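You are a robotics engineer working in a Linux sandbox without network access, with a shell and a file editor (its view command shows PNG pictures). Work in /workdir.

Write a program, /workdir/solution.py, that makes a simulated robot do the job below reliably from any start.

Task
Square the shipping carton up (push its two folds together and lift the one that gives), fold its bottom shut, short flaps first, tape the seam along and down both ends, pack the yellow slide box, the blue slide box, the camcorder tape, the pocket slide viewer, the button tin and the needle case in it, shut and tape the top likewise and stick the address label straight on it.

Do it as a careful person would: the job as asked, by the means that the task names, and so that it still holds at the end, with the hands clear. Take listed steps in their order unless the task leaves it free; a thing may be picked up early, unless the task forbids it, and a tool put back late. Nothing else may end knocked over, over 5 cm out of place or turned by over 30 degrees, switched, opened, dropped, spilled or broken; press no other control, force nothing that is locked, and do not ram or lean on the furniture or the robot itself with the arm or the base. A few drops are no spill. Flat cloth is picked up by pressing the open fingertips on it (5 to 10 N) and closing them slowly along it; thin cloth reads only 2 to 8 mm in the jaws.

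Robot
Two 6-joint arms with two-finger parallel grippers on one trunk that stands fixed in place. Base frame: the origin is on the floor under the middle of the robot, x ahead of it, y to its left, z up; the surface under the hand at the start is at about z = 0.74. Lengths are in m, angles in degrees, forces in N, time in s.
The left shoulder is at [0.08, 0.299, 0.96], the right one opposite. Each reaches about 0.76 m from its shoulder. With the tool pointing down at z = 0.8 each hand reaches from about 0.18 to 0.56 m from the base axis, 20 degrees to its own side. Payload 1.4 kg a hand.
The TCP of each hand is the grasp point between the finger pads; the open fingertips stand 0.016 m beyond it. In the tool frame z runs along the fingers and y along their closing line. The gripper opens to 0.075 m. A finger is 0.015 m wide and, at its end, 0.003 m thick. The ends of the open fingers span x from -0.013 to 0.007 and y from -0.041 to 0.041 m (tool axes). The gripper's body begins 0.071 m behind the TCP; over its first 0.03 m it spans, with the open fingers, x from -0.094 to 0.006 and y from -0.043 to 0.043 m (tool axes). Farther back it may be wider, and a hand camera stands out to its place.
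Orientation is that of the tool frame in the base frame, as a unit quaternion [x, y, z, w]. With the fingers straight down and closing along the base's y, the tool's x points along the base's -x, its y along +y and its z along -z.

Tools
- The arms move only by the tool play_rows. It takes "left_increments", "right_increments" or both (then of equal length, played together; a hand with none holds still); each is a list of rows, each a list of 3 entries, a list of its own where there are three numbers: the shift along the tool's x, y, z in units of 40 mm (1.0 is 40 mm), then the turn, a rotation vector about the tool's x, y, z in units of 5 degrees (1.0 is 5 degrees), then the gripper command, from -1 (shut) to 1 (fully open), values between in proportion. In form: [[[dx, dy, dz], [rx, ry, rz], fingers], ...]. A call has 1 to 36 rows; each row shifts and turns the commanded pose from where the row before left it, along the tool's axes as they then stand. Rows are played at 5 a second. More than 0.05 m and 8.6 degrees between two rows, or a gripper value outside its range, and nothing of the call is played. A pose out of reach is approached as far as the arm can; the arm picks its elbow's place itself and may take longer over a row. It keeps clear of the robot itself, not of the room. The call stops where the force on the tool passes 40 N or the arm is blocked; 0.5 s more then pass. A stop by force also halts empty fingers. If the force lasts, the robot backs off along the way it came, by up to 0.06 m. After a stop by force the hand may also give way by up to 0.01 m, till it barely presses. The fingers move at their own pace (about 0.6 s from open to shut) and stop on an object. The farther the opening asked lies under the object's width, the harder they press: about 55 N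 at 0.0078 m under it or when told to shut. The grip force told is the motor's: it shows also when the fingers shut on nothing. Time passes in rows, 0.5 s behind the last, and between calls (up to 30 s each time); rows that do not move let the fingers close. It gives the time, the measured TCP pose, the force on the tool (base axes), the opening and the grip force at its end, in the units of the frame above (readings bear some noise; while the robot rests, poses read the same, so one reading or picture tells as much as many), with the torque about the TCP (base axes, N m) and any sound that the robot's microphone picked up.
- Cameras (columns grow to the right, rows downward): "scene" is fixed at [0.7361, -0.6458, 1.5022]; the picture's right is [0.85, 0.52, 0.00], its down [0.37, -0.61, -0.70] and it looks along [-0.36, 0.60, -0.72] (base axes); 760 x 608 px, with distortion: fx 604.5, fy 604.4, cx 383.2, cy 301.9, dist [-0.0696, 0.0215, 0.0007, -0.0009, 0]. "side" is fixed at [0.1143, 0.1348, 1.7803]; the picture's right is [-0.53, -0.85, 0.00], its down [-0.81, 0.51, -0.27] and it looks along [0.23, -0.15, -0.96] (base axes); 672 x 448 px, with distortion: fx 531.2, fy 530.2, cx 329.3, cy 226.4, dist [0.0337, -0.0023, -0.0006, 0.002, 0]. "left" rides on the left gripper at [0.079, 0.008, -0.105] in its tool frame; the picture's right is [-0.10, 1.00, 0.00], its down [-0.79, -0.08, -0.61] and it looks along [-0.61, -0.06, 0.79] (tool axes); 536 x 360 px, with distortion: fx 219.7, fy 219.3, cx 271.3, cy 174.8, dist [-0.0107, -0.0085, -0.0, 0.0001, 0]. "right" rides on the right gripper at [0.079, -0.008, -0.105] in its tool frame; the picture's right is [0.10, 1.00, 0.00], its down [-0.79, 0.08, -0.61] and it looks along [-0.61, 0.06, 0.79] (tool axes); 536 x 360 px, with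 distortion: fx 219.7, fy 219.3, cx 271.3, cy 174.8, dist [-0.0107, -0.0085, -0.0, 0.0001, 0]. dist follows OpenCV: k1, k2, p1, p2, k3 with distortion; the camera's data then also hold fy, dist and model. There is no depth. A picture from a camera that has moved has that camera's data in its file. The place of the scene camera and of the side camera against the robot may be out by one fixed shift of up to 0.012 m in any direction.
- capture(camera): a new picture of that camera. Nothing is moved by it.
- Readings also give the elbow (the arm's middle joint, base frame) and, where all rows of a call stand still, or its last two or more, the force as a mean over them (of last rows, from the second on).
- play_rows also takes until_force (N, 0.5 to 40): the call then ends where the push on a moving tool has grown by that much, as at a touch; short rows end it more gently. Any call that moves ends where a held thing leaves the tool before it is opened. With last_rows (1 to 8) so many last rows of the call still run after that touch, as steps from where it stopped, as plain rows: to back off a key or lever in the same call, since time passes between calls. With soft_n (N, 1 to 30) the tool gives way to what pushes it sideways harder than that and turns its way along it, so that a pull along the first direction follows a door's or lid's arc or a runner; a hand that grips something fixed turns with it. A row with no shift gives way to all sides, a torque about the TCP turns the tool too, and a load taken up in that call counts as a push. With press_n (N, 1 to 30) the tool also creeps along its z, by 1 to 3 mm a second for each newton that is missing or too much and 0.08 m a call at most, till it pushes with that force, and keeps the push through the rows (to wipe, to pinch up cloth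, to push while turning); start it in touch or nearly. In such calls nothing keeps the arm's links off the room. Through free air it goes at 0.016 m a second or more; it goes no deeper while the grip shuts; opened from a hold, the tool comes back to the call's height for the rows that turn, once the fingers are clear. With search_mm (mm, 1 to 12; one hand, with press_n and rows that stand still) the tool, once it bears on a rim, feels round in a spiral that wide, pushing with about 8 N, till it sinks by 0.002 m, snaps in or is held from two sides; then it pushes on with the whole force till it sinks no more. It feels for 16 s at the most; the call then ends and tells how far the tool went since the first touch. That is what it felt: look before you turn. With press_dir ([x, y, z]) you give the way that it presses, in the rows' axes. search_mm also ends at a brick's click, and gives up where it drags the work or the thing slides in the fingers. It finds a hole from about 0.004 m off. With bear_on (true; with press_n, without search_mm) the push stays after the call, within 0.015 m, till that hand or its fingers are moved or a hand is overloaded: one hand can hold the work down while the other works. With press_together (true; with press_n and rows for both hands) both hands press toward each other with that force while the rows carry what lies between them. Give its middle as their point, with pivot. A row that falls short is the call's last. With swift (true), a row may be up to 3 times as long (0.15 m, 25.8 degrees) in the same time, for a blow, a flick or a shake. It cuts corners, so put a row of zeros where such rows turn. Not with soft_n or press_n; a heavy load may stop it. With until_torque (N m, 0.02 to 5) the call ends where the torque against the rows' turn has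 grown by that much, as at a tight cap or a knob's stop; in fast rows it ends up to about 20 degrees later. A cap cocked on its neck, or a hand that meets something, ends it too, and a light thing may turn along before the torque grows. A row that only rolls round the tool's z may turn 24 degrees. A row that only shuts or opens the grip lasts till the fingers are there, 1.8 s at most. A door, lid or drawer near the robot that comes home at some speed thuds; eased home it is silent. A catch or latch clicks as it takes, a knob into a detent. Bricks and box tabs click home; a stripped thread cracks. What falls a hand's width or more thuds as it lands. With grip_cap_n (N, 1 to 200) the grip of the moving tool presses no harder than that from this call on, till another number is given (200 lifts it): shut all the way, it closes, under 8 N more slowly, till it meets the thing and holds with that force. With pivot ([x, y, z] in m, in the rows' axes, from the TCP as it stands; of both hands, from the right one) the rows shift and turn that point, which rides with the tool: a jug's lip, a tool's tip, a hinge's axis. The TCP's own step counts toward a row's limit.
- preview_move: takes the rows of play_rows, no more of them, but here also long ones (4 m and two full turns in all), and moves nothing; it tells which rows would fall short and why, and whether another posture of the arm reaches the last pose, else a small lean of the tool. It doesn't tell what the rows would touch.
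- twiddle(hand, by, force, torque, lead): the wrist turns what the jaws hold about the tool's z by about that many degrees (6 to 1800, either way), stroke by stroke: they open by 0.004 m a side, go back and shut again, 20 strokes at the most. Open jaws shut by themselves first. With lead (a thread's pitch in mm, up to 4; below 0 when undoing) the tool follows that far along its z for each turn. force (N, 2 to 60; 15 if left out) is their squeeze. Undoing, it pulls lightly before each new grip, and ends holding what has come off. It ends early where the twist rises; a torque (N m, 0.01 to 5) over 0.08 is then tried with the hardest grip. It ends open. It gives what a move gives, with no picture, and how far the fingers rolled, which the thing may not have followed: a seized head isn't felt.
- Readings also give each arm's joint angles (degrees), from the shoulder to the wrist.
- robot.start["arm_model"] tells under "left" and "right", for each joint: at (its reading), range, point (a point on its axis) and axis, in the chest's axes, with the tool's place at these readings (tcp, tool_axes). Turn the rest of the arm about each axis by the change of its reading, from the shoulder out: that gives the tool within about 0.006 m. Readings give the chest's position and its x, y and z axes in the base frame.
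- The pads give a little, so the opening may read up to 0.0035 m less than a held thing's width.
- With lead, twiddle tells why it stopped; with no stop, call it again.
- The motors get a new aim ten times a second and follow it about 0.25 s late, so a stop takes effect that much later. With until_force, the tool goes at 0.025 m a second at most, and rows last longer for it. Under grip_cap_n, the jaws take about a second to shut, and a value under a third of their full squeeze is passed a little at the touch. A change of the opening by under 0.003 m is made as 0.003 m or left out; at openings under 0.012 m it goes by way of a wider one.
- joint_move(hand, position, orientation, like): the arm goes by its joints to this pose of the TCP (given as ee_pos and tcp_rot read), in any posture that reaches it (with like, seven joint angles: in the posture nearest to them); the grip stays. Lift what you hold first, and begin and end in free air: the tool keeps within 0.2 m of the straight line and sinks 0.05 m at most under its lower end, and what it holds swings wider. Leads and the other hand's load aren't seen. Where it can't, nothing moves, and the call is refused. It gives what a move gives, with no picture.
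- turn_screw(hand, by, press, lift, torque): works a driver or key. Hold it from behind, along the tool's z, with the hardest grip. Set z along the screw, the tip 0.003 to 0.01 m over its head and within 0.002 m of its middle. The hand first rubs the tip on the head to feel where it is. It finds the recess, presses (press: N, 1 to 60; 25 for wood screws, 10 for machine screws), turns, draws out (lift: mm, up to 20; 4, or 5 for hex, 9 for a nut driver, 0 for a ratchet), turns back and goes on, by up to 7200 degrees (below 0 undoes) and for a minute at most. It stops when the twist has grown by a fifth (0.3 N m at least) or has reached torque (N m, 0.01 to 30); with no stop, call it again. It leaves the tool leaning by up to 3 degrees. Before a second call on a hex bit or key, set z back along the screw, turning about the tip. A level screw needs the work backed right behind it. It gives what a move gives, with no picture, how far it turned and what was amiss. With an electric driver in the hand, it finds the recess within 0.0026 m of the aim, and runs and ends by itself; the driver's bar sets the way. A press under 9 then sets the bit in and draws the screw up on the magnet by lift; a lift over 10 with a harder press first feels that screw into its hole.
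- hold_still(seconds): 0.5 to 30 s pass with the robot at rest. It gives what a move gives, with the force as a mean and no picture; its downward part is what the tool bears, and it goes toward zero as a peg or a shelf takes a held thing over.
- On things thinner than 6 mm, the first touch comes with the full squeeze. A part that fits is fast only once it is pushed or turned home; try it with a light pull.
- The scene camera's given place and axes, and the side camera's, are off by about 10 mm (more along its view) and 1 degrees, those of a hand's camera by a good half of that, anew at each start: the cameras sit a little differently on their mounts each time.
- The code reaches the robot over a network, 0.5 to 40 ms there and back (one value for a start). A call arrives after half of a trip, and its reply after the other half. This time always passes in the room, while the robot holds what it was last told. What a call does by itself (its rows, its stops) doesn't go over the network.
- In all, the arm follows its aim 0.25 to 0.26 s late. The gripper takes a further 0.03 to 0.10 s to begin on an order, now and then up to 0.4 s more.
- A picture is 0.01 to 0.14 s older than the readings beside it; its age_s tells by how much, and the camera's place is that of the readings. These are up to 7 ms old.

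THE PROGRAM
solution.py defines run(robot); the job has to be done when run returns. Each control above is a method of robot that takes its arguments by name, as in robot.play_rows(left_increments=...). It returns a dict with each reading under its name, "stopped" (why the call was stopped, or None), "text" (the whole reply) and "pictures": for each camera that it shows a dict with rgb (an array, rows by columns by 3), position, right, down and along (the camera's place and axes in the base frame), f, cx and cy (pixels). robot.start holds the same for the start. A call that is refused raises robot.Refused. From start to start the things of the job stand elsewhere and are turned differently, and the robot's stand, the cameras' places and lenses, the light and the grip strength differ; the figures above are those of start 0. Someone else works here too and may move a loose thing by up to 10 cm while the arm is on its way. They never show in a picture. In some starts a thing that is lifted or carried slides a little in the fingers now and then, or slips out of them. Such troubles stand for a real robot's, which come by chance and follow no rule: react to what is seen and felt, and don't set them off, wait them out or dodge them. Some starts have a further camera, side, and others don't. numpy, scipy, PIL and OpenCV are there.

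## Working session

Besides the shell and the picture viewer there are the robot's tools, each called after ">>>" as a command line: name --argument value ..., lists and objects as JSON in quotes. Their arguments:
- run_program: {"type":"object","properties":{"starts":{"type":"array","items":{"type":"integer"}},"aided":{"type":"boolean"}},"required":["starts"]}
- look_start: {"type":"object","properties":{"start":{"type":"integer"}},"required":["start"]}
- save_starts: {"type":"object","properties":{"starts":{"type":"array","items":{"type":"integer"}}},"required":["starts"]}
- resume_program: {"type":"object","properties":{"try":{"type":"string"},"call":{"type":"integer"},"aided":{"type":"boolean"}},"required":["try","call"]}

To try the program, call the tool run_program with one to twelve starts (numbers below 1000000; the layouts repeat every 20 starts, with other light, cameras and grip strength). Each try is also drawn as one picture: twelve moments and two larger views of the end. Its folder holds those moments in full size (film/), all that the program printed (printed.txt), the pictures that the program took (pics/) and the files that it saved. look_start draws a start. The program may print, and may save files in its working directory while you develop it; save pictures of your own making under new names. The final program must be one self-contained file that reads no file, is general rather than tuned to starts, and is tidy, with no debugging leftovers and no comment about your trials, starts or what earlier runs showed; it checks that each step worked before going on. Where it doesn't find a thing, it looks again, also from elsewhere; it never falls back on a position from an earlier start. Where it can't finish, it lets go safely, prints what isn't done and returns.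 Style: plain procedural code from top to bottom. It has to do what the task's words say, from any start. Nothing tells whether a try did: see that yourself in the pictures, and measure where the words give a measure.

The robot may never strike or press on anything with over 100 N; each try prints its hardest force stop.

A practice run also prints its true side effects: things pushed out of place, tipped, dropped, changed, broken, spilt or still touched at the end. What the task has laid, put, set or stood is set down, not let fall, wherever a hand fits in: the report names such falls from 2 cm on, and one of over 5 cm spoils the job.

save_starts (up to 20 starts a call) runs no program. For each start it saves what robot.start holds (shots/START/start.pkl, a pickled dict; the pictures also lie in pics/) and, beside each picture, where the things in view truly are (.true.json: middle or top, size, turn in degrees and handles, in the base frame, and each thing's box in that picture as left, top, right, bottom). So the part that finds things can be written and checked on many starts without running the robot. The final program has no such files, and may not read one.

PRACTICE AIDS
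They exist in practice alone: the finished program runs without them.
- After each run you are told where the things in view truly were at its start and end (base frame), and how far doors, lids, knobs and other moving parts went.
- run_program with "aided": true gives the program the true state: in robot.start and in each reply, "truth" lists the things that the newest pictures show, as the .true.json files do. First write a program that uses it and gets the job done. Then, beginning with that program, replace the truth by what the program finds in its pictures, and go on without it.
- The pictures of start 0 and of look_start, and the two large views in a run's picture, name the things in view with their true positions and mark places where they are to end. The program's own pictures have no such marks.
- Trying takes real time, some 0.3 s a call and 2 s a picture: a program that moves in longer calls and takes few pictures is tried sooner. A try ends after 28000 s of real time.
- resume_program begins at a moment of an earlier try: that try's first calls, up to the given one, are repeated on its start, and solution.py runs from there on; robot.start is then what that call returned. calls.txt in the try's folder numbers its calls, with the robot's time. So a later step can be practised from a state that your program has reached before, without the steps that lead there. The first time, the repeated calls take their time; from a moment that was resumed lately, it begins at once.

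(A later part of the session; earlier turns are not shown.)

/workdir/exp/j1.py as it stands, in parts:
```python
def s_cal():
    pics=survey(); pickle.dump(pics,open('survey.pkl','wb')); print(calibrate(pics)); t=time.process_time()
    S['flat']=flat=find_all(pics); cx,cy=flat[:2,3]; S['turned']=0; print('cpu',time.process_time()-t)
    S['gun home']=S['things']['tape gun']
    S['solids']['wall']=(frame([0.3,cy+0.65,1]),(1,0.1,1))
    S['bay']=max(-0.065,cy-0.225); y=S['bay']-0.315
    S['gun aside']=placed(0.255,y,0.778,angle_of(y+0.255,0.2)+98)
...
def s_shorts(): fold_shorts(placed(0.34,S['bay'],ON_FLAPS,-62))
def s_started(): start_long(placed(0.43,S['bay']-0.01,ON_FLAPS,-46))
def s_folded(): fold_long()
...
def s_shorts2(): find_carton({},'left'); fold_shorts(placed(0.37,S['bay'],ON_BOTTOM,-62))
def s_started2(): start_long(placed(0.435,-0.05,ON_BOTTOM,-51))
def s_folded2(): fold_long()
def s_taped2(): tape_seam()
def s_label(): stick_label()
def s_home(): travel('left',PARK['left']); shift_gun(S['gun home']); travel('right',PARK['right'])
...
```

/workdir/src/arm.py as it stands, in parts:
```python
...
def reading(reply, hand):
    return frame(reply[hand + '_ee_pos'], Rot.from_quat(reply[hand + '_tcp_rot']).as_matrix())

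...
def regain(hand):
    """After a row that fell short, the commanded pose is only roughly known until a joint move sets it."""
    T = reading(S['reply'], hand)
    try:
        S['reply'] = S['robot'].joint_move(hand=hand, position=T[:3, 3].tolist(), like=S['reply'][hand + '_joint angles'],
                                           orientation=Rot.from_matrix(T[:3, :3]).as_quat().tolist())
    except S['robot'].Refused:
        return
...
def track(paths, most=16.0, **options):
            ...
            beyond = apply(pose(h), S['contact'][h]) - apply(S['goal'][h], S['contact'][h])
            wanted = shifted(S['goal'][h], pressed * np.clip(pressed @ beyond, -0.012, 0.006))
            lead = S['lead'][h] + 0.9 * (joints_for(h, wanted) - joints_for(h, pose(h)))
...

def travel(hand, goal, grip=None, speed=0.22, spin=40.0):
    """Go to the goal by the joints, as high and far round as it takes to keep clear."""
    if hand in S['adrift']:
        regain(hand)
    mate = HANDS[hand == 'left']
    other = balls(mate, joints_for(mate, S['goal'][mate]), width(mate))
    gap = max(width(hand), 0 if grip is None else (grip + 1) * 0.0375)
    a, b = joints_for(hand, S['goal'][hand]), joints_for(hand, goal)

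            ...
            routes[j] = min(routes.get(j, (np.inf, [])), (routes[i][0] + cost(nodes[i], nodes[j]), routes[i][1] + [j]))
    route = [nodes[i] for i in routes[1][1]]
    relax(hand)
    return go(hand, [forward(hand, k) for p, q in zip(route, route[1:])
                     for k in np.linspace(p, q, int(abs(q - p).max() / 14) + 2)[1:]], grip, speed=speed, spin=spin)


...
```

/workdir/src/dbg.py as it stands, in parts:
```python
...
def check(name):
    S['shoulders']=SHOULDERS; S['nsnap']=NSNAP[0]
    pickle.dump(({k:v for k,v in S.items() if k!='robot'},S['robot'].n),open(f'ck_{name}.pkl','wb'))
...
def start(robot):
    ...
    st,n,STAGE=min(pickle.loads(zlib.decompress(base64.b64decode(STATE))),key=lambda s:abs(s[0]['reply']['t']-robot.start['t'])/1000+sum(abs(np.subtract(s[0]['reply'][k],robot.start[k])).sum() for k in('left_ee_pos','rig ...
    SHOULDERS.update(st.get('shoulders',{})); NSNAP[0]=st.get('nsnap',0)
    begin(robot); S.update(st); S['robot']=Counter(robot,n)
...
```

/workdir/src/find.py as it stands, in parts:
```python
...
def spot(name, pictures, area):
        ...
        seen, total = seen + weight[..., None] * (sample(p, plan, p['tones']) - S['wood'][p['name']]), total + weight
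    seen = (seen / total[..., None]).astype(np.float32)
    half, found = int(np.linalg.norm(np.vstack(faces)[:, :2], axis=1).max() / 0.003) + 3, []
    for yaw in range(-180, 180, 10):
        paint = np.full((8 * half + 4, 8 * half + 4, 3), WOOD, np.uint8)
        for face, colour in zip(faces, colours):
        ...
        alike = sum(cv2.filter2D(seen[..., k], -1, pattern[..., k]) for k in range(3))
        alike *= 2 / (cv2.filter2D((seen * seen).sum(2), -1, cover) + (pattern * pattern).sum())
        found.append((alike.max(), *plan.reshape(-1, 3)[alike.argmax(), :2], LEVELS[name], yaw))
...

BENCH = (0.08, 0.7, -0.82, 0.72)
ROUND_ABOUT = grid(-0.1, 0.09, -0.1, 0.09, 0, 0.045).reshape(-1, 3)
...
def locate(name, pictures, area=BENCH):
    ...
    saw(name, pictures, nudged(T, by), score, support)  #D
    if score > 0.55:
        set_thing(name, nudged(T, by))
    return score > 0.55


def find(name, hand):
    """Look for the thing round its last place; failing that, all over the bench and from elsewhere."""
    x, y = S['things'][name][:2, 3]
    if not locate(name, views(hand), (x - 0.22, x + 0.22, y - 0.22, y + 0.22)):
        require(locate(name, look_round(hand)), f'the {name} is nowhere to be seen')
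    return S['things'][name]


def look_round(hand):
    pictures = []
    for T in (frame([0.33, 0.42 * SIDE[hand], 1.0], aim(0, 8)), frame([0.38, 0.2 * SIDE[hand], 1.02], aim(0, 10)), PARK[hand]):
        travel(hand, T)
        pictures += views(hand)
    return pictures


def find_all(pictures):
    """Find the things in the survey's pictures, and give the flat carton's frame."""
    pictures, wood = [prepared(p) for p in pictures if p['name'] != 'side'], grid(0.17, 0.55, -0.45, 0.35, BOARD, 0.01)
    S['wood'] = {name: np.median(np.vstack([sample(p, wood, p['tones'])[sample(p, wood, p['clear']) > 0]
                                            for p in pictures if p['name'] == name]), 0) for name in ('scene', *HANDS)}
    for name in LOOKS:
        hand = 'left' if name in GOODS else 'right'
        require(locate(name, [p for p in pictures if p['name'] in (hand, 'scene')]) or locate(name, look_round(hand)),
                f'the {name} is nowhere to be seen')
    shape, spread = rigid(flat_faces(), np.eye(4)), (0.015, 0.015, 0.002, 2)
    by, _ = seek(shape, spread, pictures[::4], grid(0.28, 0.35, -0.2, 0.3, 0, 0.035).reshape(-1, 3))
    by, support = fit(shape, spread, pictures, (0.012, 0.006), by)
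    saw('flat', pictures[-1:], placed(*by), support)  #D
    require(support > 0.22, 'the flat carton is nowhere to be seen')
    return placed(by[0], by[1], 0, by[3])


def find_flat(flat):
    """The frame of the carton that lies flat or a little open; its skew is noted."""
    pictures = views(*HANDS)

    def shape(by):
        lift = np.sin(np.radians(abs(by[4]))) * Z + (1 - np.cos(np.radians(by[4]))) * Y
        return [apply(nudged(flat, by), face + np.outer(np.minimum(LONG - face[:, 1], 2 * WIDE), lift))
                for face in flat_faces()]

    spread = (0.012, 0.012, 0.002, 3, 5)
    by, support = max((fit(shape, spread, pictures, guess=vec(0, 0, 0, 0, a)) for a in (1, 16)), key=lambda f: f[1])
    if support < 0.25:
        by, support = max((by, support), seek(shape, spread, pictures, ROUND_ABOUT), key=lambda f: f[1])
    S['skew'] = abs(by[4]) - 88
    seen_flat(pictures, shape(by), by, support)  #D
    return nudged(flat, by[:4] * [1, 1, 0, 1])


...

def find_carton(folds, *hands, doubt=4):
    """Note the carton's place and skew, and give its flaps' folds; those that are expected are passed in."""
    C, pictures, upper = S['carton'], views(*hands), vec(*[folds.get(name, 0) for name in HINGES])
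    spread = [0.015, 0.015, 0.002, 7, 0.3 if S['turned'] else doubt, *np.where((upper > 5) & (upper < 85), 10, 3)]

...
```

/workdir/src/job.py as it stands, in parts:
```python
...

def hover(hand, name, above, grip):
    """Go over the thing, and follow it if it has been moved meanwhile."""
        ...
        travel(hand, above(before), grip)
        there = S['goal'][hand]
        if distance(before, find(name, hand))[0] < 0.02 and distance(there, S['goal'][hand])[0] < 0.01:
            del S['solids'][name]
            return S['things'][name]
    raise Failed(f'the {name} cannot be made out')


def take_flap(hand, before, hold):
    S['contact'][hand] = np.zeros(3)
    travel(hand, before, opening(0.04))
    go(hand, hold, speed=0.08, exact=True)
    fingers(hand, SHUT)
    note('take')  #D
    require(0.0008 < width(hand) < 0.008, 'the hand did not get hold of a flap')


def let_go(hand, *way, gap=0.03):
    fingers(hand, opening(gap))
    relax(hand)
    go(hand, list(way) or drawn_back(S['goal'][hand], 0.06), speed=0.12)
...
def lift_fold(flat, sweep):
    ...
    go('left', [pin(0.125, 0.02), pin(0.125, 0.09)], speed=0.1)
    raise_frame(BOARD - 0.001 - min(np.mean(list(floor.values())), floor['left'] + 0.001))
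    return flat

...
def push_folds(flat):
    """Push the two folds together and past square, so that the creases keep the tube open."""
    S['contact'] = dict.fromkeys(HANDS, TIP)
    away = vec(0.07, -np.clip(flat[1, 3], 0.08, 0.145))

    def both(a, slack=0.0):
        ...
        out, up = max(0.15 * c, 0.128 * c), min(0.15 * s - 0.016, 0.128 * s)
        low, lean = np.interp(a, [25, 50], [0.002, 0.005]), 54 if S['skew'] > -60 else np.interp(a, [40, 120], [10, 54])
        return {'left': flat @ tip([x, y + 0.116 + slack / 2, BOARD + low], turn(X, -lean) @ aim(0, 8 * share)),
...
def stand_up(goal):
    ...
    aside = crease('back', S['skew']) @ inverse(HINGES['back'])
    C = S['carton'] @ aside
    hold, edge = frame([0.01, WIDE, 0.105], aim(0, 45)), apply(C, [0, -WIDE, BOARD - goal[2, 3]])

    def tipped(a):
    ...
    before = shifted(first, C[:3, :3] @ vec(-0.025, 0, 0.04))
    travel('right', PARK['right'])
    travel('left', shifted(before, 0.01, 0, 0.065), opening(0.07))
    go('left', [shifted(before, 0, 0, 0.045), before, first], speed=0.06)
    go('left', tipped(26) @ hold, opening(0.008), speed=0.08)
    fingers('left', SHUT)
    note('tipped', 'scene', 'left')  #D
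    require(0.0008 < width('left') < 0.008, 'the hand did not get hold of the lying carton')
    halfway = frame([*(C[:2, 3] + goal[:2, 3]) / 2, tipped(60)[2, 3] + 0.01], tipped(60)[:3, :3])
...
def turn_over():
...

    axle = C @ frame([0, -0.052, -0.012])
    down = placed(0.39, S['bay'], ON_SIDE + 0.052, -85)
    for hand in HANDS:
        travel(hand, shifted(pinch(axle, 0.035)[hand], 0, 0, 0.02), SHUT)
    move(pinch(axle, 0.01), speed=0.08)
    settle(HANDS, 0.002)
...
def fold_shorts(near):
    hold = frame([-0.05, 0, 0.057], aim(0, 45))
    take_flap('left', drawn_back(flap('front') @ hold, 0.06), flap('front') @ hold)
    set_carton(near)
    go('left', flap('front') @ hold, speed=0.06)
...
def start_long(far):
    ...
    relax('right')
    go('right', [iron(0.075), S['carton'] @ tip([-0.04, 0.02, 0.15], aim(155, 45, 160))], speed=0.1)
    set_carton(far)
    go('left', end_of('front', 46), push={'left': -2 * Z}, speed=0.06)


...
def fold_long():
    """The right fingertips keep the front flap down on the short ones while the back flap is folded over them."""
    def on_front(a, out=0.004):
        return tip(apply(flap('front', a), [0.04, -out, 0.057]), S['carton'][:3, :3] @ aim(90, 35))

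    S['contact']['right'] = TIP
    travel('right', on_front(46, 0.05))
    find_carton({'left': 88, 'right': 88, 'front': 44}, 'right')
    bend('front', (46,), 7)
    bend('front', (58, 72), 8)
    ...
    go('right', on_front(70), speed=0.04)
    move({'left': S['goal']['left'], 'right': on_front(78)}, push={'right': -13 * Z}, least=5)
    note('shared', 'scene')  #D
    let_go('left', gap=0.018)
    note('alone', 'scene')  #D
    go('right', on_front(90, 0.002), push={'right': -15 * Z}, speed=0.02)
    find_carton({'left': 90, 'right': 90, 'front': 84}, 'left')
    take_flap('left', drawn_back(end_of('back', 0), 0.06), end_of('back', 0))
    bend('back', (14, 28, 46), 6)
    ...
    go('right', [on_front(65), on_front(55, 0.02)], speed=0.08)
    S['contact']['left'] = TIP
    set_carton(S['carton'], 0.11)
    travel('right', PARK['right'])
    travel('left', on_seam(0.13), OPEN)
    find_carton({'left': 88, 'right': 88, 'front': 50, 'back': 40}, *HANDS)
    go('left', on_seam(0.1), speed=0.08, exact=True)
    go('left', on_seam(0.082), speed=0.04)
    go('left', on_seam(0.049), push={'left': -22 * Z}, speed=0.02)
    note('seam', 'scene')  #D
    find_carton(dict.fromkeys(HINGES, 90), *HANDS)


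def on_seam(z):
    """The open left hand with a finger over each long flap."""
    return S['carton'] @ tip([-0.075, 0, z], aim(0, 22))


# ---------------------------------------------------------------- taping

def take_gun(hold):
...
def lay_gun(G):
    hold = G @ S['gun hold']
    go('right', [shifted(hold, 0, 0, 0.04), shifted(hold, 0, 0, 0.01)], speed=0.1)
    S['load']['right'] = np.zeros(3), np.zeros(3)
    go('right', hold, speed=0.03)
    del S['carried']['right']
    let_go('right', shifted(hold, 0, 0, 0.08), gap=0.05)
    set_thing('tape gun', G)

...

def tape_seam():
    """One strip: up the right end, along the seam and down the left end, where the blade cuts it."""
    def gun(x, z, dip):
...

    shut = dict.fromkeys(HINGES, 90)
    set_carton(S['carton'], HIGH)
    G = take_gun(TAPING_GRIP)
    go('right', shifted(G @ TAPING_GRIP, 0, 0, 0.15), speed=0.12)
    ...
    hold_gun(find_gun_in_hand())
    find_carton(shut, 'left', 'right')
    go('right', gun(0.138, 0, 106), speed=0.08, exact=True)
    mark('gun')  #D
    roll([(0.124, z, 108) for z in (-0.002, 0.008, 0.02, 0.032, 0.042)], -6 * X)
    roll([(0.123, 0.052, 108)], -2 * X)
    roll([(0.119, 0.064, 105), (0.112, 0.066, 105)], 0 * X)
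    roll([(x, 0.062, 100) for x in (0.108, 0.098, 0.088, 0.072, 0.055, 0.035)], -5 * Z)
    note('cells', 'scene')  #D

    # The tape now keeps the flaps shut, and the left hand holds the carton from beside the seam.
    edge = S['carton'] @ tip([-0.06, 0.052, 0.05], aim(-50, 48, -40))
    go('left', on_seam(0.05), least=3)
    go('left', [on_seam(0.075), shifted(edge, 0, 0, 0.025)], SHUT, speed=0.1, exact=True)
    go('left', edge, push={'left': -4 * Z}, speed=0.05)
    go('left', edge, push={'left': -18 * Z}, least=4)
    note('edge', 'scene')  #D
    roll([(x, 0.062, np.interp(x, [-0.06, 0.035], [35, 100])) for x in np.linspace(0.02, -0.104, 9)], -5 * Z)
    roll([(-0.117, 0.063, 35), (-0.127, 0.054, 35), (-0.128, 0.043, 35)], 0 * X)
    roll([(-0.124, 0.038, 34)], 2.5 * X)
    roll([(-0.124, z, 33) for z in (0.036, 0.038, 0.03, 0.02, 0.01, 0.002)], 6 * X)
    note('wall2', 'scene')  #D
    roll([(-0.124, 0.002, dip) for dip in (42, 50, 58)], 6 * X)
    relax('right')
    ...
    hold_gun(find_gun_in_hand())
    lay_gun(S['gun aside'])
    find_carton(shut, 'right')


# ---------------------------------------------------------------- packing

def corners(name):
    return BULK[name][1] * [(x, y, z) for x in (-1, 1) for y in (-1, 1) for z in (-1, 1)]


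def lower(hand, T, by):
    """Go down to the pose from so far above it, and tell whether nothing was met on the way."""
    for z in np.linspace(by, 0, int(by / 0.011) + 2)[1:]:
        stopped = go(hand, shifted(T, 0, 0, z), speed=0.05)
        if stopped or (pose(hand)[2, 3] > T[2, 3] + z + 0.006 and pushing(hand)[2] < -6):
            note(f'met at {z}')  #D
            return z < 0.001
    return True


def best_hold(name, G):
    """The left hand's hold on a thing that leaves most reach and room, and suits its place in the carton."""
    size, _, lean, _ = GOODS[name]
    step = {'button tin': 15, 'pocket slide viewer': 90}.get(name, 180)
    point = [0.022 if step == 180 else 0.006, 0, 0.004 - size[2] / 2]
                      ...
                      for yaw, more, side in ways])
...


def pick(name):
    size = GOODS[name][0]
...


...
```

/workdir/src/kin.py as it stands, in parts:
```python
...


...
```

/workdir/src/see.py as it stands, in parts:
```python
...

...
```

```bash
cd /workdir && cp -r src /tmp/src_068 && python3 - <<'E'
import sys; sys.path.insert(0,'tools')
from rep import rep
rep('kin',"""TOOL_AT_ZERO = np.array([[0, 0, 1.0], [0, 1, 0], [-1, 0, 0]])
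""","""TOOL_AT_ZERO = np.array([[0, 0, 1.0], [0, 1, 0], [-1, 0, 0]])
# The robot's base, in a frame that is made level with the bench once that has been seen.
BASE = np.eye(4)
""","""    R = turn(Z, 0 * q[..., 0])
    p = R @ SHOULDERS[hand]
""","""    R = BASE[:3, :3] @ turn(Z, 0 * q[..., 0])
    p = BASE[:3, 3] + R @ SHOULDERS[hand]
""","    T = np.asarray(T)\n","    T = inverse(BASE) @ T\n")
rep('arm',"    return frame(reply[hand + '_ee_pos']","    return BASE @ frame(reply[hand + '_ee_pos']",
"""    T = reading(S['reply'], hand)
    try:
        S['reply'] = S['robot'].joint_move(hand=hand, position=T[:3, 3].tolist(), like=S['reply'][hand + '_joint angles'],
                                           orientation=Rot.from_matrix(T[:3, :3]).as_quat().tolist())
""","""    now = S['reply']
    try:
        S['reply'] = S['robot'].joint_move(hand=hand, position=now[hand + '_ee_pos'], orientation=now[hand + '_tcp_rot'],
                                           like=now[hand + '_joint angles'])
""","pressed * np.clip(pressed @ beyond, -0.012, 0.006))","pressed * max(pressed @ beyond, -0.012))",
"""def travel(hand, goal, grip=None, speed=0.22, spin=40.0):
    \"\"\"Go to the goal by the joints, as high and far round as it takes to keep clear.\"\"\"
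    if hand in S['adrift']:
        regain(hand)
    mate = HANDS[hand == 'left']
    other = balls(mate, joints_for(mate, S['goal'][mate]), width(mate))
    gap = max(width(hand), 0 if grip is None else (grip + 1) * 0.0375)
""","""def route(hand, goal, gap):
    \"\"\"Poses that lead to the goal by the joints, as high and far round as it takes to keep clear.\"\"\"
    mate = HANDS[hand == 'left']
    other = balls(mate, joints_for(mate, S['goal'][mate]), width(mate))
""","""    route = [nodes[i] for i in routes[1][1]]
    relax(hand)
    return go(hand, [forward(hand, k) for p, q in zip(route, route[1:])
                     for k in np.linspace(p, q, int(abs(q - p).max() / 14) + 2)[1:]], grip, speed=speed, spin=spin)
""","""    stops = [nodes[i] for i in routes[1][1]]
    return [forward(hand, k) for p, q in zip(stops, stops[1:]) for k in np.linspace(p, q, int(abs(q - p).max() / 14) + 2)[1:]]


def travel(hand, goal, grip=None):
    \"\"\"Go through free air; where something is met on the way, rise and go on from there.\"\"\"
    if hand in S['adrift']:
        regain(hand)
    relax(hand)
    for _ in range(3):
        gap = max(width(hand), 0 if grip is None else (grip + 1) * 0.0375)
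        stopped = go(hand, route(hand, goal, gap), grip, speed=0.22, spin=40)
        if not stopped or 'left the tool' in stopped:
            return
        go(hand, shifted(S['goal'][hand], 0, 0, 0.025), speed=0.08)
    raise Failed(f'something is in the way of the {hand} arm')
""")
rep('see',"""def raise_frame(by):
    \"\"\"Shift the arms and the scene camera together, as a touch on the board tells.\"\"\"
    for place in (*SHOULDERS.values(), S['mount']['scene'][:3, 3]):
        place[2] += by
""","""def shift_frame(M):
    \"\"\"Move the arms and the scene camera together, as the bench tells.\"\"\"
    BASE[:] = M @ BASE
    S['mount']['scene'] = M @ S['mount']['scene']
    for key in ('command', 'goal'):
        S[key] = {h: M @ S[key][h] for h in HANDS}
""")
rep('model',"TAPING_GRIP = frame([-0.041, -0.0176, 0], aim(0, 0, 180))","TAPING_GRIP = frame([-0.041, -0.0176, 0], aim(0, 6, 180))")
rep('find',"""    seen = (seen / total[..., None]).astype(np.float32)
""","""    seen = (seen / total[..., None]).astype(np.float32)
    others = [solid for other, solid in S['solids'].items() if other != name]
    vacant = room((grid(*area, BOARD + 0.008, 0.003)[..., None, :], np.zeros(1)), others) > 0
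""","        alike *= 2 / (cv2","        alike *= 2 * vacant / (cv2",
"BENCH = (0.08, 0.7, -0.82, 0.72)","BENCH = (0.1, 0.68, -0.82, 0.72)",
"""    if score > 0.55:
        set_thing(name, nudged(T, by))
    return score > 0.55
""","""    found = score > 0.5 and score + support > 1.1
    if found:
        set_thing(name, nudged(T, by))
    return found
""","""    \"\"\"Look for the thing round its last place; failing that, all over the bench and from elsewhere.\"\"\"
    x, y = S['things'][name][:2, 3]
    if not locate(name, views(hand), (x - 0.22, x + 0.22, y - 0.22, y + 0.22)):
        require(locate(name, look_round(hand)), f'the {name} is nowhere to be seen')
    return S['things'][name]


def look_round(hand):
    pictures = []
    for T in (frame([0.33, 0.42 * SIDE[hand], 1.0], aim(0, 8)), frame([0.38, 0.2 * SIDE[hand], 1.02], aim(0, 10)), PARK[hand]):
        travel(hand, T)
        pictures += views(hand)
    return pictures
""","""    \"\"\"Look for the thing round its last place; failing that, all over the bench and from elsewhere.\"\"\"
    x, y = S['things'][name][:2, 3]
    return locate(name, views(hand), (x - 0.22, x + 0.22, y - 0.22, y + 0.22)) or locate(name, look_round(hand))


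def look_round(hand, spots=((0.25, 0.3, 0), (0.4, 0.24, 4))):
    \"\"\"Pictures from above the hand's side of the bench.\"\"\"
    pictures = []
    for x, y, lean in spots:
        travel(hand, frame([x, S['middle'] - 0.08 * (hand == 'right') + y * SIDE[hand], 0.99], aim(0, lean)))
        pictures.append(look(hand))
    travel(hand, PARK[hand])
    return [prepared(p) for p in pictures + [look('scene')]]
""")
s=open('src/find.py').read(); a=s.index('def find_all'); b=s.index('def find_flat')
s=s[:a]+'''def find_all(pictures):
    """Find the things, beginning with the survey's pictures, and give the flat carton's frame."""
    pictures, wood = [prepared(p) for p in pictures if p['name'] != 'side'], grid(0.17, 0.55, -0.45, 0.35, BOARD, 0.01)
    S['wood'] = {name: np.median(np.vstack([sample(p, wood, p['tones'])[sample(p, wood, p['clear']) > 0]
                                            for p in pictures if p['name'] == name]), 0) for name in ('scene', *HANDS)}
    shape, spread = rigid(flat_faces(), np.eye(4)), (0.015, 0.015, 0.004, 2)
    by, _ = seek(shape, spread, pictures[::4], grid(0.28, 0.35, -0.2, 0.3, 0, 0.035).reshape(-1, 3))
    by, support = fit(shape, spread, pictures, (0.012, 0.006), by)
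    saw('flat', pictures[-1:], placed(*by), support)  #D
    require(support > 0.22, 'the flat carton is nowhere to be seen')
    S['middle'] = by[1]
    S['solids']['wall'] = frame([0.3, by[1] + 0.65, 1]), (1, 0.1, 1)
    closer = {hand: [p for p in pictures if p['name'] == hand] + look_round(hand) for hand in HANDS}
    for name in LOOKS:
        hand = 'left' if name in GOODS else 'right'
        require(locate(name, closer[hand]) or locate(name, look_round(hand, ((0.3, 0.1, 10), (0.33, 0.36, 5)))),
                f'the {name} is nowhere to be seen')
    M = levelling()
    shift_frame(M)
    for name, T in S['things'].items():
        set_thing(name, placed(*apply(M, T[:3, 3]), heading(T)))
    return placed(*apply(M, [*by[:2], BOARD])[:2], 0, by[3])


def levelling():
    """The small move that brings the things, as seen, to the heights that they have on a level bench."""
    pivot = vec(0.35, S['middle'], BOARD)
    x, y, z = np.array([T[:3, 3] - [*pivot[:2], LEVELS[name]] for name, T in S['things'].items()]).T
    c = least_squares(lambda c: np.r_[(c[0] + c[1] * x + c[2] * y - z) / 0.001, c[1:] / 0.02], np.zeros(3), loss='soft_l1').x
    print('level', c[0], np.degrees(c[1:]), (z - c[0] - c[1] * x - c[2] * y) * 1000)  #D
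    return frame(pivot, turn([-c[2], c[1], 0], np.degrees(1))) @ frame(-pivot - c[0] * Z)


'''+s[b:]+'''

def untaped(pictures):
    """The places along the seam and down both ends, unrolled, where no picture shows tape."""
    bare, told = [], []
    for s in (-0.153, -0.13, *np.linspace(-0.1, 0.1, 11), 0.13, 0.153):
        down = max(abs(s) - 0.112, 0)
        points = apply(S['carton'], [(np.clip(s, -0.112, 0.112), y, 0.05 - down) for y in (-0.011, 0.011, -0.048, 0.048)])
        normal, redder = S['carton'][:3, :3] @ (np.sign(s) * X if down else Z), 0
        for p in pictures:
            if unit(p['T'][:3, 3] - points[0]) @ normal > 0.2 and sample(p, points[None], p['clear']).all():
                hue = sample(p, points[None], p['tones'])[0] @ (0, 0.5, 0.85)
                redder = max(redder, hue[:2].min() - hue[2:].mean())
        bare += [s] * (redder < 0.15).__index__() if False else [s] if redder < 0.15 else []
        told.append(redder)  #D
    keep('tape', pictures, [apply(S['carton'], f) for f in carton_faces(S['skew'], [90] * 4, 90 * S['turned'])]); print(NSNAP[0] - 1, 'TAPE', (100 * np.array(told)).round().astype(int))  #D
    return bare
'''
s=s.replace("        bare += [s] * (redder < 0.15).__index__() if False else [s] if redder < 0.15 else []\n","        if redder < 0.15:\n            bare.append(s)\n").replace("    bare, told = [], []\n","    bare = []\n    told = []  #D\n")
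s=s.replace('''def find_carton(folds, *hands, doubt=4):
    """Note the carton's place and skew, and give its flaps' folds; those that are expected are passed in."""
    C, pictures, upper = S['carton'], views(*hands), vec(*[folds.get(name, 0) for name in HINGES])
''','''def find_carton(folds, *hands, doubt=4, pictures=None):
    """Note the carton's place and skew, and give its flaps' folds; those that are expected are passed in."""
    C, pictures, upper = S['carton'], pictures or views(*hands), vec(*[folds.get(name, 0) for name in HINGES])
''')
open('src/find.py','w').write(s)
rep('job',"""        there = S['goal'][hand]
        if distance(before, find(name, hand))[0] < 0.02 and distance(there, S['goal'][hand])[0] < 0.01:
            del S['solids'][name]
            return S['things'][name]
    raise Failed(f'the {name} cannot be made out')
""","""        there = S['goal'][hand]
        require(find(name, hand), f'the {name} is nowhere to be seen')
        if distance(before, S['things'][name])[0] < 0.02 and distance(there, S['goal'][hand])[0] < 0.01:
            del S['solids'][name]
            return S['things'][name]
    raise Failed(f'the {name} cannot be made out')


def approach(spots, grip, folds):
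    \"\"\"Bring the hands to their spots in the carton's frame, and follow it if it has been moved meanwhile.\"\"\"
    for _ in range(4):
        before = S['carton']
        for hand, T in spots.items():
            travel(hand, before @ T, grip)
        seen = find_carton(folds, *spots)
        if distance(before, S['carton'])[0] < 0.02:
            return seen
    raise Failed('the carton cannot be made out')
""","""    raise_frame(BOARD - 0.001 - min(np.mean(list(floor.values())), floor['left'] + 0.001))
""","""    shift_frame(frame([0, 0, BOARD - 0.001 - min(np.mean(list(floor.values())), floor['left'] + 0.001)]))
""","np.interp(a, [25, 50], [0.002, 0.005])","np.interp(a, [25, 50, 70], [0.002, 0.006, 0.011])",
"""    travel('right', PARK['right'])
    travel('left', shifted(before, 0.01, 0, 0.065), opening(0.07))
""","""    travel('right', PARK['right'])
    travel('left', shifted(before, 0.01, 0, 0.065), opening(0.07))
    there = S['carton']
    find_carton({}, 'left')
    if distance(there, S['carton'])[0] > 0.015:
        return stand_up(goal)
""","""    C = S['carton']
    S['contact'] = dict.fromkeys(HANDS, TIP)
    slant = {'left'""","""    S['contact'] = dict.fromkeys(HANDS, TIP)
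    slant = {'left'""","""    axle = C @ frame([0, -0.052, -0.012])
    down = placed(0.39, S['bay'], ON_SIDE + 0.052, -85)
    for hand in HANDS:
        travel(hand, shifted(pinch(axle, 0.035)[hand], 0, 0, 0.02), SHUT)
""","""    approach(pinch(frame([0, -0.052, 0.008]), 0.035), SHUT, FOLDED)
    axle = S['carton'] @ frame([0, -0.052, -0.012])
    down = placed(0.39, S['bay'], ON_SIDE + 0.052, -85)
""","""    take_flap('left', drawn_back(flap('front') @ hold, 0.06), flap('front') @ hold)
""","""    approach({'left': drawn_back(HINGES['front'] @ hold, 0.06)}, opening(0.04), {})
    take_flap('left', drawn_back(flap('front') @ hold, 0.06), flap('front') @ hold)
""","""    set_carton(far)
    go('left', end_of('front', 46), push={'left': -2 * Z}, speed=0.06)
""","""    ahead = far
    for _ in range(3):
        set_carton(ahead)
        go('left', end_of('front', 46), speed=0.06)
        set_carton(far)
        travel('right', on_front(46, 0.06))
        find_carton({'left': 88, 'right': 88, 'front': 44}, 'right')
        lag = np.r_[(far - S['carton'])[:3, 3], heading(far) - heading(S['carton'])]
        if np.linalg.norm(lag[:2]) < 0.009 and abs(lag[3]) < 2.5:
            break
        ahead = nudged(ahead, np.clip(lag, [-0.025, -0.025, 0, -6], [0.025, 0.025, 0, 6]))


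def on_front(a, out=0.004):
    return tip(apply(flap('front', a), [0.04, -out, 0.057]), S['carton'][:3, :3] @ aim(90, 35))
""","""    def on_front(a, out=0.004):
        return tip(apply(flap('front', a), [0.04, -out, 0.057]), S['carton'][:3, :3] @ aim(90, 35))

    S['contact']['right'] = TIP
    travel('right', on_front(46, 0.05))
    find_carton({'left': 88, 'right': 88, 'front': 44}, 'right')
""","""    S['contact']['right'] = TIP
""","""    move({'left': S['goal']['left'], 'right': on_front(78)}, push={'right': -13 * Z}, least=5)
    note('shared', 'scene')  #D
    let_go('left', gap=0.018)
""","""    move({'left': S['goal']['left'], 'right': on_front(71)}, push={'right': -8 * Z}, least=5)
    note('shared', 'scene')  #D
    relax('left')
    free = shifted(S['goal']['left'], -0.005 * flap('front', 72)[:3, 1])
    go('left', free, opening(0.016), wait=1)
    go('left', drawn_back(free, 0.06), speed=0.1)
""","""    find_carton({'left': 90, 'right': 90, 'front': 84}, 'left')
""","""    find_carton({'left': 90, 'right': 90, 'front': 86}, 'left')
    go('left', drawn_back(end_of('front', 75), 0.06), speed=0.08)
""","""    S['contact']['left'] = TIP
    set_carton(S['carton'], 0.11)
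    travel('right', PARK['right'])
    travel('left', on_seam(0.13), OPEN)
    find_carton({'left': 88, 'right': 88, 'front': 50, 'back': 40}, *HANDS)
    go('left', on_seam(0.1), speed=0.08, exact=True)
    go('left', on_seam(0.082), speed=0.04)
    go('left', on_seam(0.049), push={'left': -22 * Z}, speed=0.02)
    note('seam', 'scene')  #D
    find_carton(dict.fromkeys(HINGES, 90), *HANDS)


def on_seam(z):
    \"\"\"The open left hand with a finger over each long flap.\"\"\"
    return S['carton'] @ tip([-0.075, 0, z], aim(0, 22))
""","""    set_carton(S['carton'], 0.11)
    travel('right', PARK['right'])


def on_seam(z):
    \"\"\"The open left hand with a finger over each long flap, in the carton's frame.\"\"\"
    return tip([-0.075, 0, z], aim(0, 22))


def hold_shut(folds):
    S['contact']['left'] = TIP
    approach({'left': on_seam(0.13)}, OPEN, folds)
    go('left', S['carton'] @ on_seam(0.1), speed=0.08, exact=True)
    go('left', S['carton'] @ on_seam(0.082), speed=0.04)
    go('left', S['carton'] @ on_seam(0.049), push={'left': -22 * Z}, speed=0.02)
    note('seam', 'scene')  #D
    require(height('left') < S['carton'][2, 3] + 0.06, 'the long flaps do not go down')
""","""    go('right', [shifted(hold, 0, 0, 0.04), shifted(hold, 0, 0, 0.01)], speed=0.1)
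    S['load']['right'] = np.zeros(3), np.zeros(3)
    go('right', hold, speed=0.03)
    del S['carried']['right']
    let_go('right', shifted(hold, 0, 0, 0.08), gap=0.05)
""","""    go('right', shifted(hold, 0, 0, 0.035), speed=0.1, exact=True)
    lower('right', shifted(hold, 0, 0, 0.003), 0.032)
    S['load']['right'] = np.zeros(3), np.zeros(3)
    go('right', S['goal']['right'], least=2)
    del S['carried']['right']
    let_go('right', shifted(hold, 0, 0, 0.08), gap=0.05)
""","def tape_seam():\n    \"\"\"One strip","def lay_tape():\n    \"\"\"One strip",
"""    shut = dict.fromkeys(HINGES, 90)
    set_carton(S['carton'], HIGH)
""","""    set_carton(S['carton'], HIGH)
""","    find_carton(shut, 'left', 'right')\n","    find_carton(FOLDED, *HANDS)\n",
"""0.032, 0.042)], -6 * X)
    roll([(0.123, 0.052, 108)], -2 * X)
    roll([(0.119, 0.064, 105), (0.112, 0.066, 105)], 0 * X)
    roll([(x, 0.062, 100) for x in (0.108, 0.098, 0.088, 0.072, 0.055, 0.035)], -5 * Z)
""","""0.032, 0.04)], -7 * X)
    wall = np.clip(apply(inverse(S['carton']) @ pose('right'), S['contact']['right'])[0], 0.118, 0.128)
    roll([(wall - 0.003, 0.05, 108)], -2 * X)
    roll([(wall - 0.007, 0.064, 105), (wall - 0.017, 0.066, 105), (wall - 0.022, 0.064, 103)], 0 * X)
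    roll([(x, 0.062, 100) for x in np.linspace(wall - 0.023, 0.035, 6)], -8 * Z)
""","""tip([-0.06, 0.052, 0.05], aim(-50, 48, -40))
    go('left', on_seam(0.05), least=3)
    go('left', [on_seam(0.075), shifted""","""tip([-0.075, 0.054, 0.05], aim(-40, 50, -45))
    go('left', S['carton'] @ on_seam(0.05), least=3)
    go('left', [S['carton'] @ on_seam(0.075), shifted""","push={'left': -18 * Z}, least=4)","push={'left': -20 * Z}, least=4)",
"""np.linspace(0.02, -0.104, 9)], -5 * Z)
    roll([(-0.117, 0.063, 35), (-0.127, 0.054, 35), (-0.128, 0.043, 35)], 0 * X)
""","""np.linspace(0.02, -0.103, 9)], -8 * Z)
    roll([(-0.108, 0.062, 35)], -2 * Z)
    roll([(-0.12, 0.063, 35), (-0.13, 0.054, 35), (-0.13, 0.042, 35)], 0 * X)
""","0.01, 0.002)], 6 * X)","0.01, 0.002)], 7 * X)","(42, 50, 58)], 6 * X)","(42, 50, 58)], 7 * X)",
"""    lay_gun(S['gun aside'])
    find_carton(shut, 'right')
""","""    lay_gun(S['gun aside'])


def tape_seam():
    \"\"\"Tape the seam, look at it from both ends, and go over it again if the tape has not taken everywhere.\"\"\"
    folds = {'left': 88, 'right': 88, 'front': 50, 'back': 40}
    for _ in range(3):
        hold_shut(folds)
        lay_tape()
        travel('left', S['carton'] @ tip([-0.15, 0.02, 0.13], aim(0, 42)), OPEN)
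        travel('right', S['carton'] @ tip([0.16, -0.06, 0.12], aim(122, 38)), OPEN)
        pictures, folds = views(*HANDS), FOLDED
        find_carton(FOLDED, pictures=pictures)
        if not untaped(pictures):
            return True
    return False


def shove(y):
    \"\"\"Push the shut carton along its seam with two fingertips, till its middle is so far to the left.\"\"\"
    def against(x):
        return tip([x, 0, -0.008], aim(180, 14, 180))

    S['contact']['right'] = TIP
    travel('left', PARK['left'])
    approach({'right': shifted(against(0.15), 0, 0, 0.08)}, OPEN, FOLDED)
    C = S['carton']
    by = (C[1, 3] - y) / C[1, 0]
    go('right', C @ against(0.14), speed=0.1, exact=True)
    track({'right': [C @ against(x) for x in np.linspace(0.12, 0.112 - by, 6)]}, speed=0.05, most=8)
    relax('right')
    go('right', [C @ against(0.14 - by), shifted(C @ against(0.15 - by), 0, 0, 0.08)], speed=0.1)
    set_carton(C @ frame([-by, 0, 0]), HIGH)
    find_carton(FOLDED, 'right')
""","""        release(shifted(T, 0, 0, 0.07))
        find(name, 'left')
""","""        release(shifted(T, 0, 0, 0.045))
        set_thing(name, T @ inverse(hold))
""","""            if stow(name, pick(name)) or np.all(abs(apply(inverse(S['carton']), find(name, 'left')[:3, 3])) < (LONG, WIDE, 1)):
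""","""            if stow(name, pick(name)) or not find(name, 'left'):
""","""    L = hover('right', 'address label', lambda L: L @ label_pinch(-0.07, 0.02, 48), opening(0.04))
    go('right', [L @ label_pinch(-0.066, -0.002, 46), L @ label_pinch(-0.04, -0.002, 45)], speed=0.05, exact=True)
""","""    L = hover('right', 'address label', lambda L: L @ label_pinch(-0.08, 0.025, 48), opening(0.044))
    go('right', L @ label_pinch(-0.085, 0.001, 45), speed=0.06, exact=True)
    go('right', L @ label_pinch(-0.062, 0.001, 45), speed=0.05)
    track({'right': [L @ label_pinch(x, 0.001, 45) for x in (-0.05, -0.043, -0.041)]}, speed=0.04, most=5)
""","    find_carton(dict.fromkeys(HINGES, 90), 'right')\n    top","    find_carton(FOLDED, 'right')\n    top",
"placed(0.005, 0, HIGH + 0.003, 180)","placed(0.002, -0.005, HIGH + 0.003, 180)")
rep('model',"ON_FLAPS, ON_SIDE","FOLDED = dict.fromkeys(HINGES, 90)\nON_FLAPS, ON_SIDE")
rep('dbg',"S['shoulders']=SHOULDERS;","S['base']=BASE;","SHOULDERS.update(st.get('shoulders',{}));","BASE[:]=st.get('base',np.eye(4));")
rep('exp/j1.py',"    S['solids']['wall']=(frame([0.3,cy+0.65,1]),(1,0.1,1))\n","    S['far']=max(-0.1,cy-0.265)\n",
"placed(0.43,S['bay']-0.01,ON_FLAPS,-46)","placed(0.44,S['far'],ON_FLAPS,-46)","placed(0.435,-0.05,ON_BOTTOM,-51)","placed(0.44,S['far'],ON_BOTTOM,-52)",
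"def s_label():","def s_shoved():\n    y=S['gun home'][1,3]+0.22\n    if S['carton'][1,3]<y-0.01: shove(y)\ndef s_label():",
"pickle.dump(pics,open('survey.pkl','wb')); ","")
s=open('src/job.py').read()
a=s.index('def lower('); b=s.index('def best_hold'); low=s[a:b]; s=s[:a]+s[b:]
s=s.replace('def hover(',low+'def hover(',1); open('src/job.py','w').write(s)
rep('tools/dry.py',"def raise_frame(b): pass","def shift_frame(b): pass\ndef views(*a): pass\ndef untaped(p): return []","set_thing(n,S['things'][n]); return S['things'][n]","set_thing(n,S['things'][n]); return True",
"def find_all(p):\n","def find_all(p):\n    S['middle']=FL[1,3]; S['solids']['wall']=frame([0.3,FL[1,3]+0.65,1]),(1,0.1,1); [look_round(h) for h in HANDS]\n","def survey(): pass","def survey(): pass\ndef look(c): pass\ndef prepared(p): pass",
"if f.filename=='job.py']; key","if f.filename in('job.py','find.py')]; key")
E
for i in 5 8; do python3 tools/dry.py $i; done
```

```text
FAILED shoved the right arm cannot reach a pose on its way (joints [  3.  70. -70.  97.  13.  48.]) [477, 41]
5 t 698 calls 455 [margin arms stand things carton]
   cal 177 [  5 339 123 176 999]
   tube 126/90/66 [ 35 157 106  -1 999]
   tube 126/90/67 [ 39 159 106  -1 999]
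   tube 126/99 [ 41 159 107  -5 999]
   tube 126/108 [ 33 113 108 -10 999]
   stood 189 [  4 283  20 131 999]
   shorts 272/272/255 [  4  57 118 153 999]
   shorts 276/50 [  4  78 129 159  23]
   started 291 [  4  74 125 192  22]
   started 301 [ 24   3  59 222 999]
   started 303 [ 24  14 129 201  13]
   taped 460/439/411 [ 40  15  27 270 999]
   taped 460/440/411 [ 33  10  23 253 999]
   taped 460/442/411 [ 36   4  33 248 999]
   taped 460/444 [ 36  13  22 188 999]
   packed 583/511/27 [  4 156  25  31  48]
   started2 301 [ 24   2  31 189 999]
   folded2 337 [  1 139  62 239 999]
   taped2 460/439/411 [ 26  14  33 259 999]
   taped2 460/440/411 [ 20  10  29 251 999]
   taped2 460/442/411 [ 23   3  38 245 999]
   taped2 460/444 [ 23  12  30 179 999]
8 t 777 calls 523 [margin arms stand things carton]
   cal 177 [  5 339 123 101 999]
   tube 126/90/66 [ 41 164 114  -4 999]
   tube 126/90/67 [ 44 164 114  -4 999]
   tube 126/99 [ 38 179 114  -6 999]
   tube 126/108 [ 18 161  97 -11 999]
   shorts 272/272/255 [  5  57 109 122 999]
   shorts 276/50 [  4  77 129 163  23]
   shorts 280/50 [ 24 101  99 -21  18]
   shorts 280/51 [ 25 115  82  -6 999]
   started 291 [  4  74 126 198  21]
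   started 301 [ 26   8  58 113 999]
   taped 460/439/411 [ 40  14  31 168 999]
   taped 460/440/411 [ 32  10  27 144 999]
   taped 460/442/411 [ 35   5  38 145 999]
   taped 460/444 [ 35  13  26 134 999]
   taped 462 [  4 254  56  42  80]
   packed 583/520 [ 14 373  42  -3 999]
   packed 583/566 [ 14 102  75  63  -1]
   started2 301 [ 27   7  32 130 999]
   folded2 337 [  1 139  62 131 999]
   taped2 460/439/411 [ 24  14  35 262 999]
   taped2 460/440/411 [ 18  10  31 256 999]
   taped2 460/442/411 [ 21   3  40 269 999]
   taped2 460/444 [ 20  12  31 259 999]
```

```bash
cd /workdir && python3 - <<'E'
import sys; sys.path.insert(0,'tools')
from rep import rep
rep('job',"tip([x, 0, -0.008], aim(180, 14, 180))","tip([x, 0, 0], turn(X, 32) @ aim(180, 14, 180))",
"""    go('right', [iron(0.075), S['carton'] @ tip([-0.04, 0.02, 0.15], aim(155, 45, 160))], speed=0.1)
""","""    go('right', [iron(0.075), S['carton'] @ tip([-0.04, 0.02, 0.15], aim(155, 45, 160))], speed=0.1)
    travel('right', S['carton'] @ tip([0.1, -0.07, 0.16], aim(100, 35)))
""")
rep('exp/j1.py',"S['bay']=max(-0.065,cy-0.225);","S['bay']=np.interp(cy,[-0.11,0,0.16,0.3],[-0.1,-0.065,-0.065,0.075]);")
rep('tools/dry.py',"            LOG[key]=","            if '-w' in sys.argv and v[1]<6:\n                D=np.linalg.norm(B['left'][0][:,None]-B['right'][0],axis=2)-B['left'][1][:,None]-B['right'][1]; say(key,np.unravel_index(D.argmin(),D.shape))\n            LOG[key]=")
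E
python3 tools/dry.py 5 -w | grep -v "^   tube" | uniq;  python3 tools/dry.py 8 | grep -v "^   tube"
```

```text
taped 461/443/412 (np.int64(12), np.int64(28))
taped2 461/443/412 (np.int64(12), np.int64(28))
5 t 774 calls 504 [margin arms stand things carton]
   cal 177 [  5 339 123 176 999]
   stood 189 [  4 283  20 131 999]
   shorts 272/272/255 [  4  57 118 153 999]
   shorts 276/50 [  4  78 129 159  23]
   started 291 [  4  74 125 192  22]
   taped 461/440/412 [ 40  15  27 270 999]
   taped 461/441/412 [ 33  10  23 253 999]
   taped 461/443/412 [ 36   4  33 248 999]
   taped 461/445 [ 36  13  22 188 999]
   packed 584/512/27 [  4 156  25  31  48]
   folded2 338 [  1 139  62 239 999]
   taped2 461/440/412 [ 26  14  33 259 999]
   taped2 461/441/412 [ 20  10  29 251 999]
   taped2 461/443/412 [ 23   3  38 245 999]
   taped2 461/445 [ 23  12  30 179 999]
   shoved 481 [ 48 478 114 -11 999]
   shoved 482 [ 42 324 114 -11 999]
   label 616/601/27 [  2 328  91  28  60]
   label 616/602 [  0 431  65   3 999]
   label 616/603 [  2 436  71   4 999]
8 t 735 calls 479 [margin arms stand things carton]
   cal 177 [  5 339 123 101 999]
   shorts 276/50 [  4  75 129 163  23]
   started 291 [  4  76 126 203  21]
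   taped 461/440/412 [ 40  14  31 153 999]
   taped 461/441/412 [ 32  10  27 121 999]
   taped 461/443/412 [ 35   5  38 122 999]
   taped 461/445 [ 35  13  26 115 999]
   taped 463 [  4 254  58  42  80]
   packed 584/567 [ 4 71 48 51  8]
   folded2 338 [  1 139  62 131 999]
   taped2 461/440/412 [ 24  14  35 262 999]
   taped2 461/441/412 [ 18  10  31 256 999]
   taped2 461/443/412 [ 21   3  40 269 999]
   taped2 461/445 [ 20  12  31 259 999]
```

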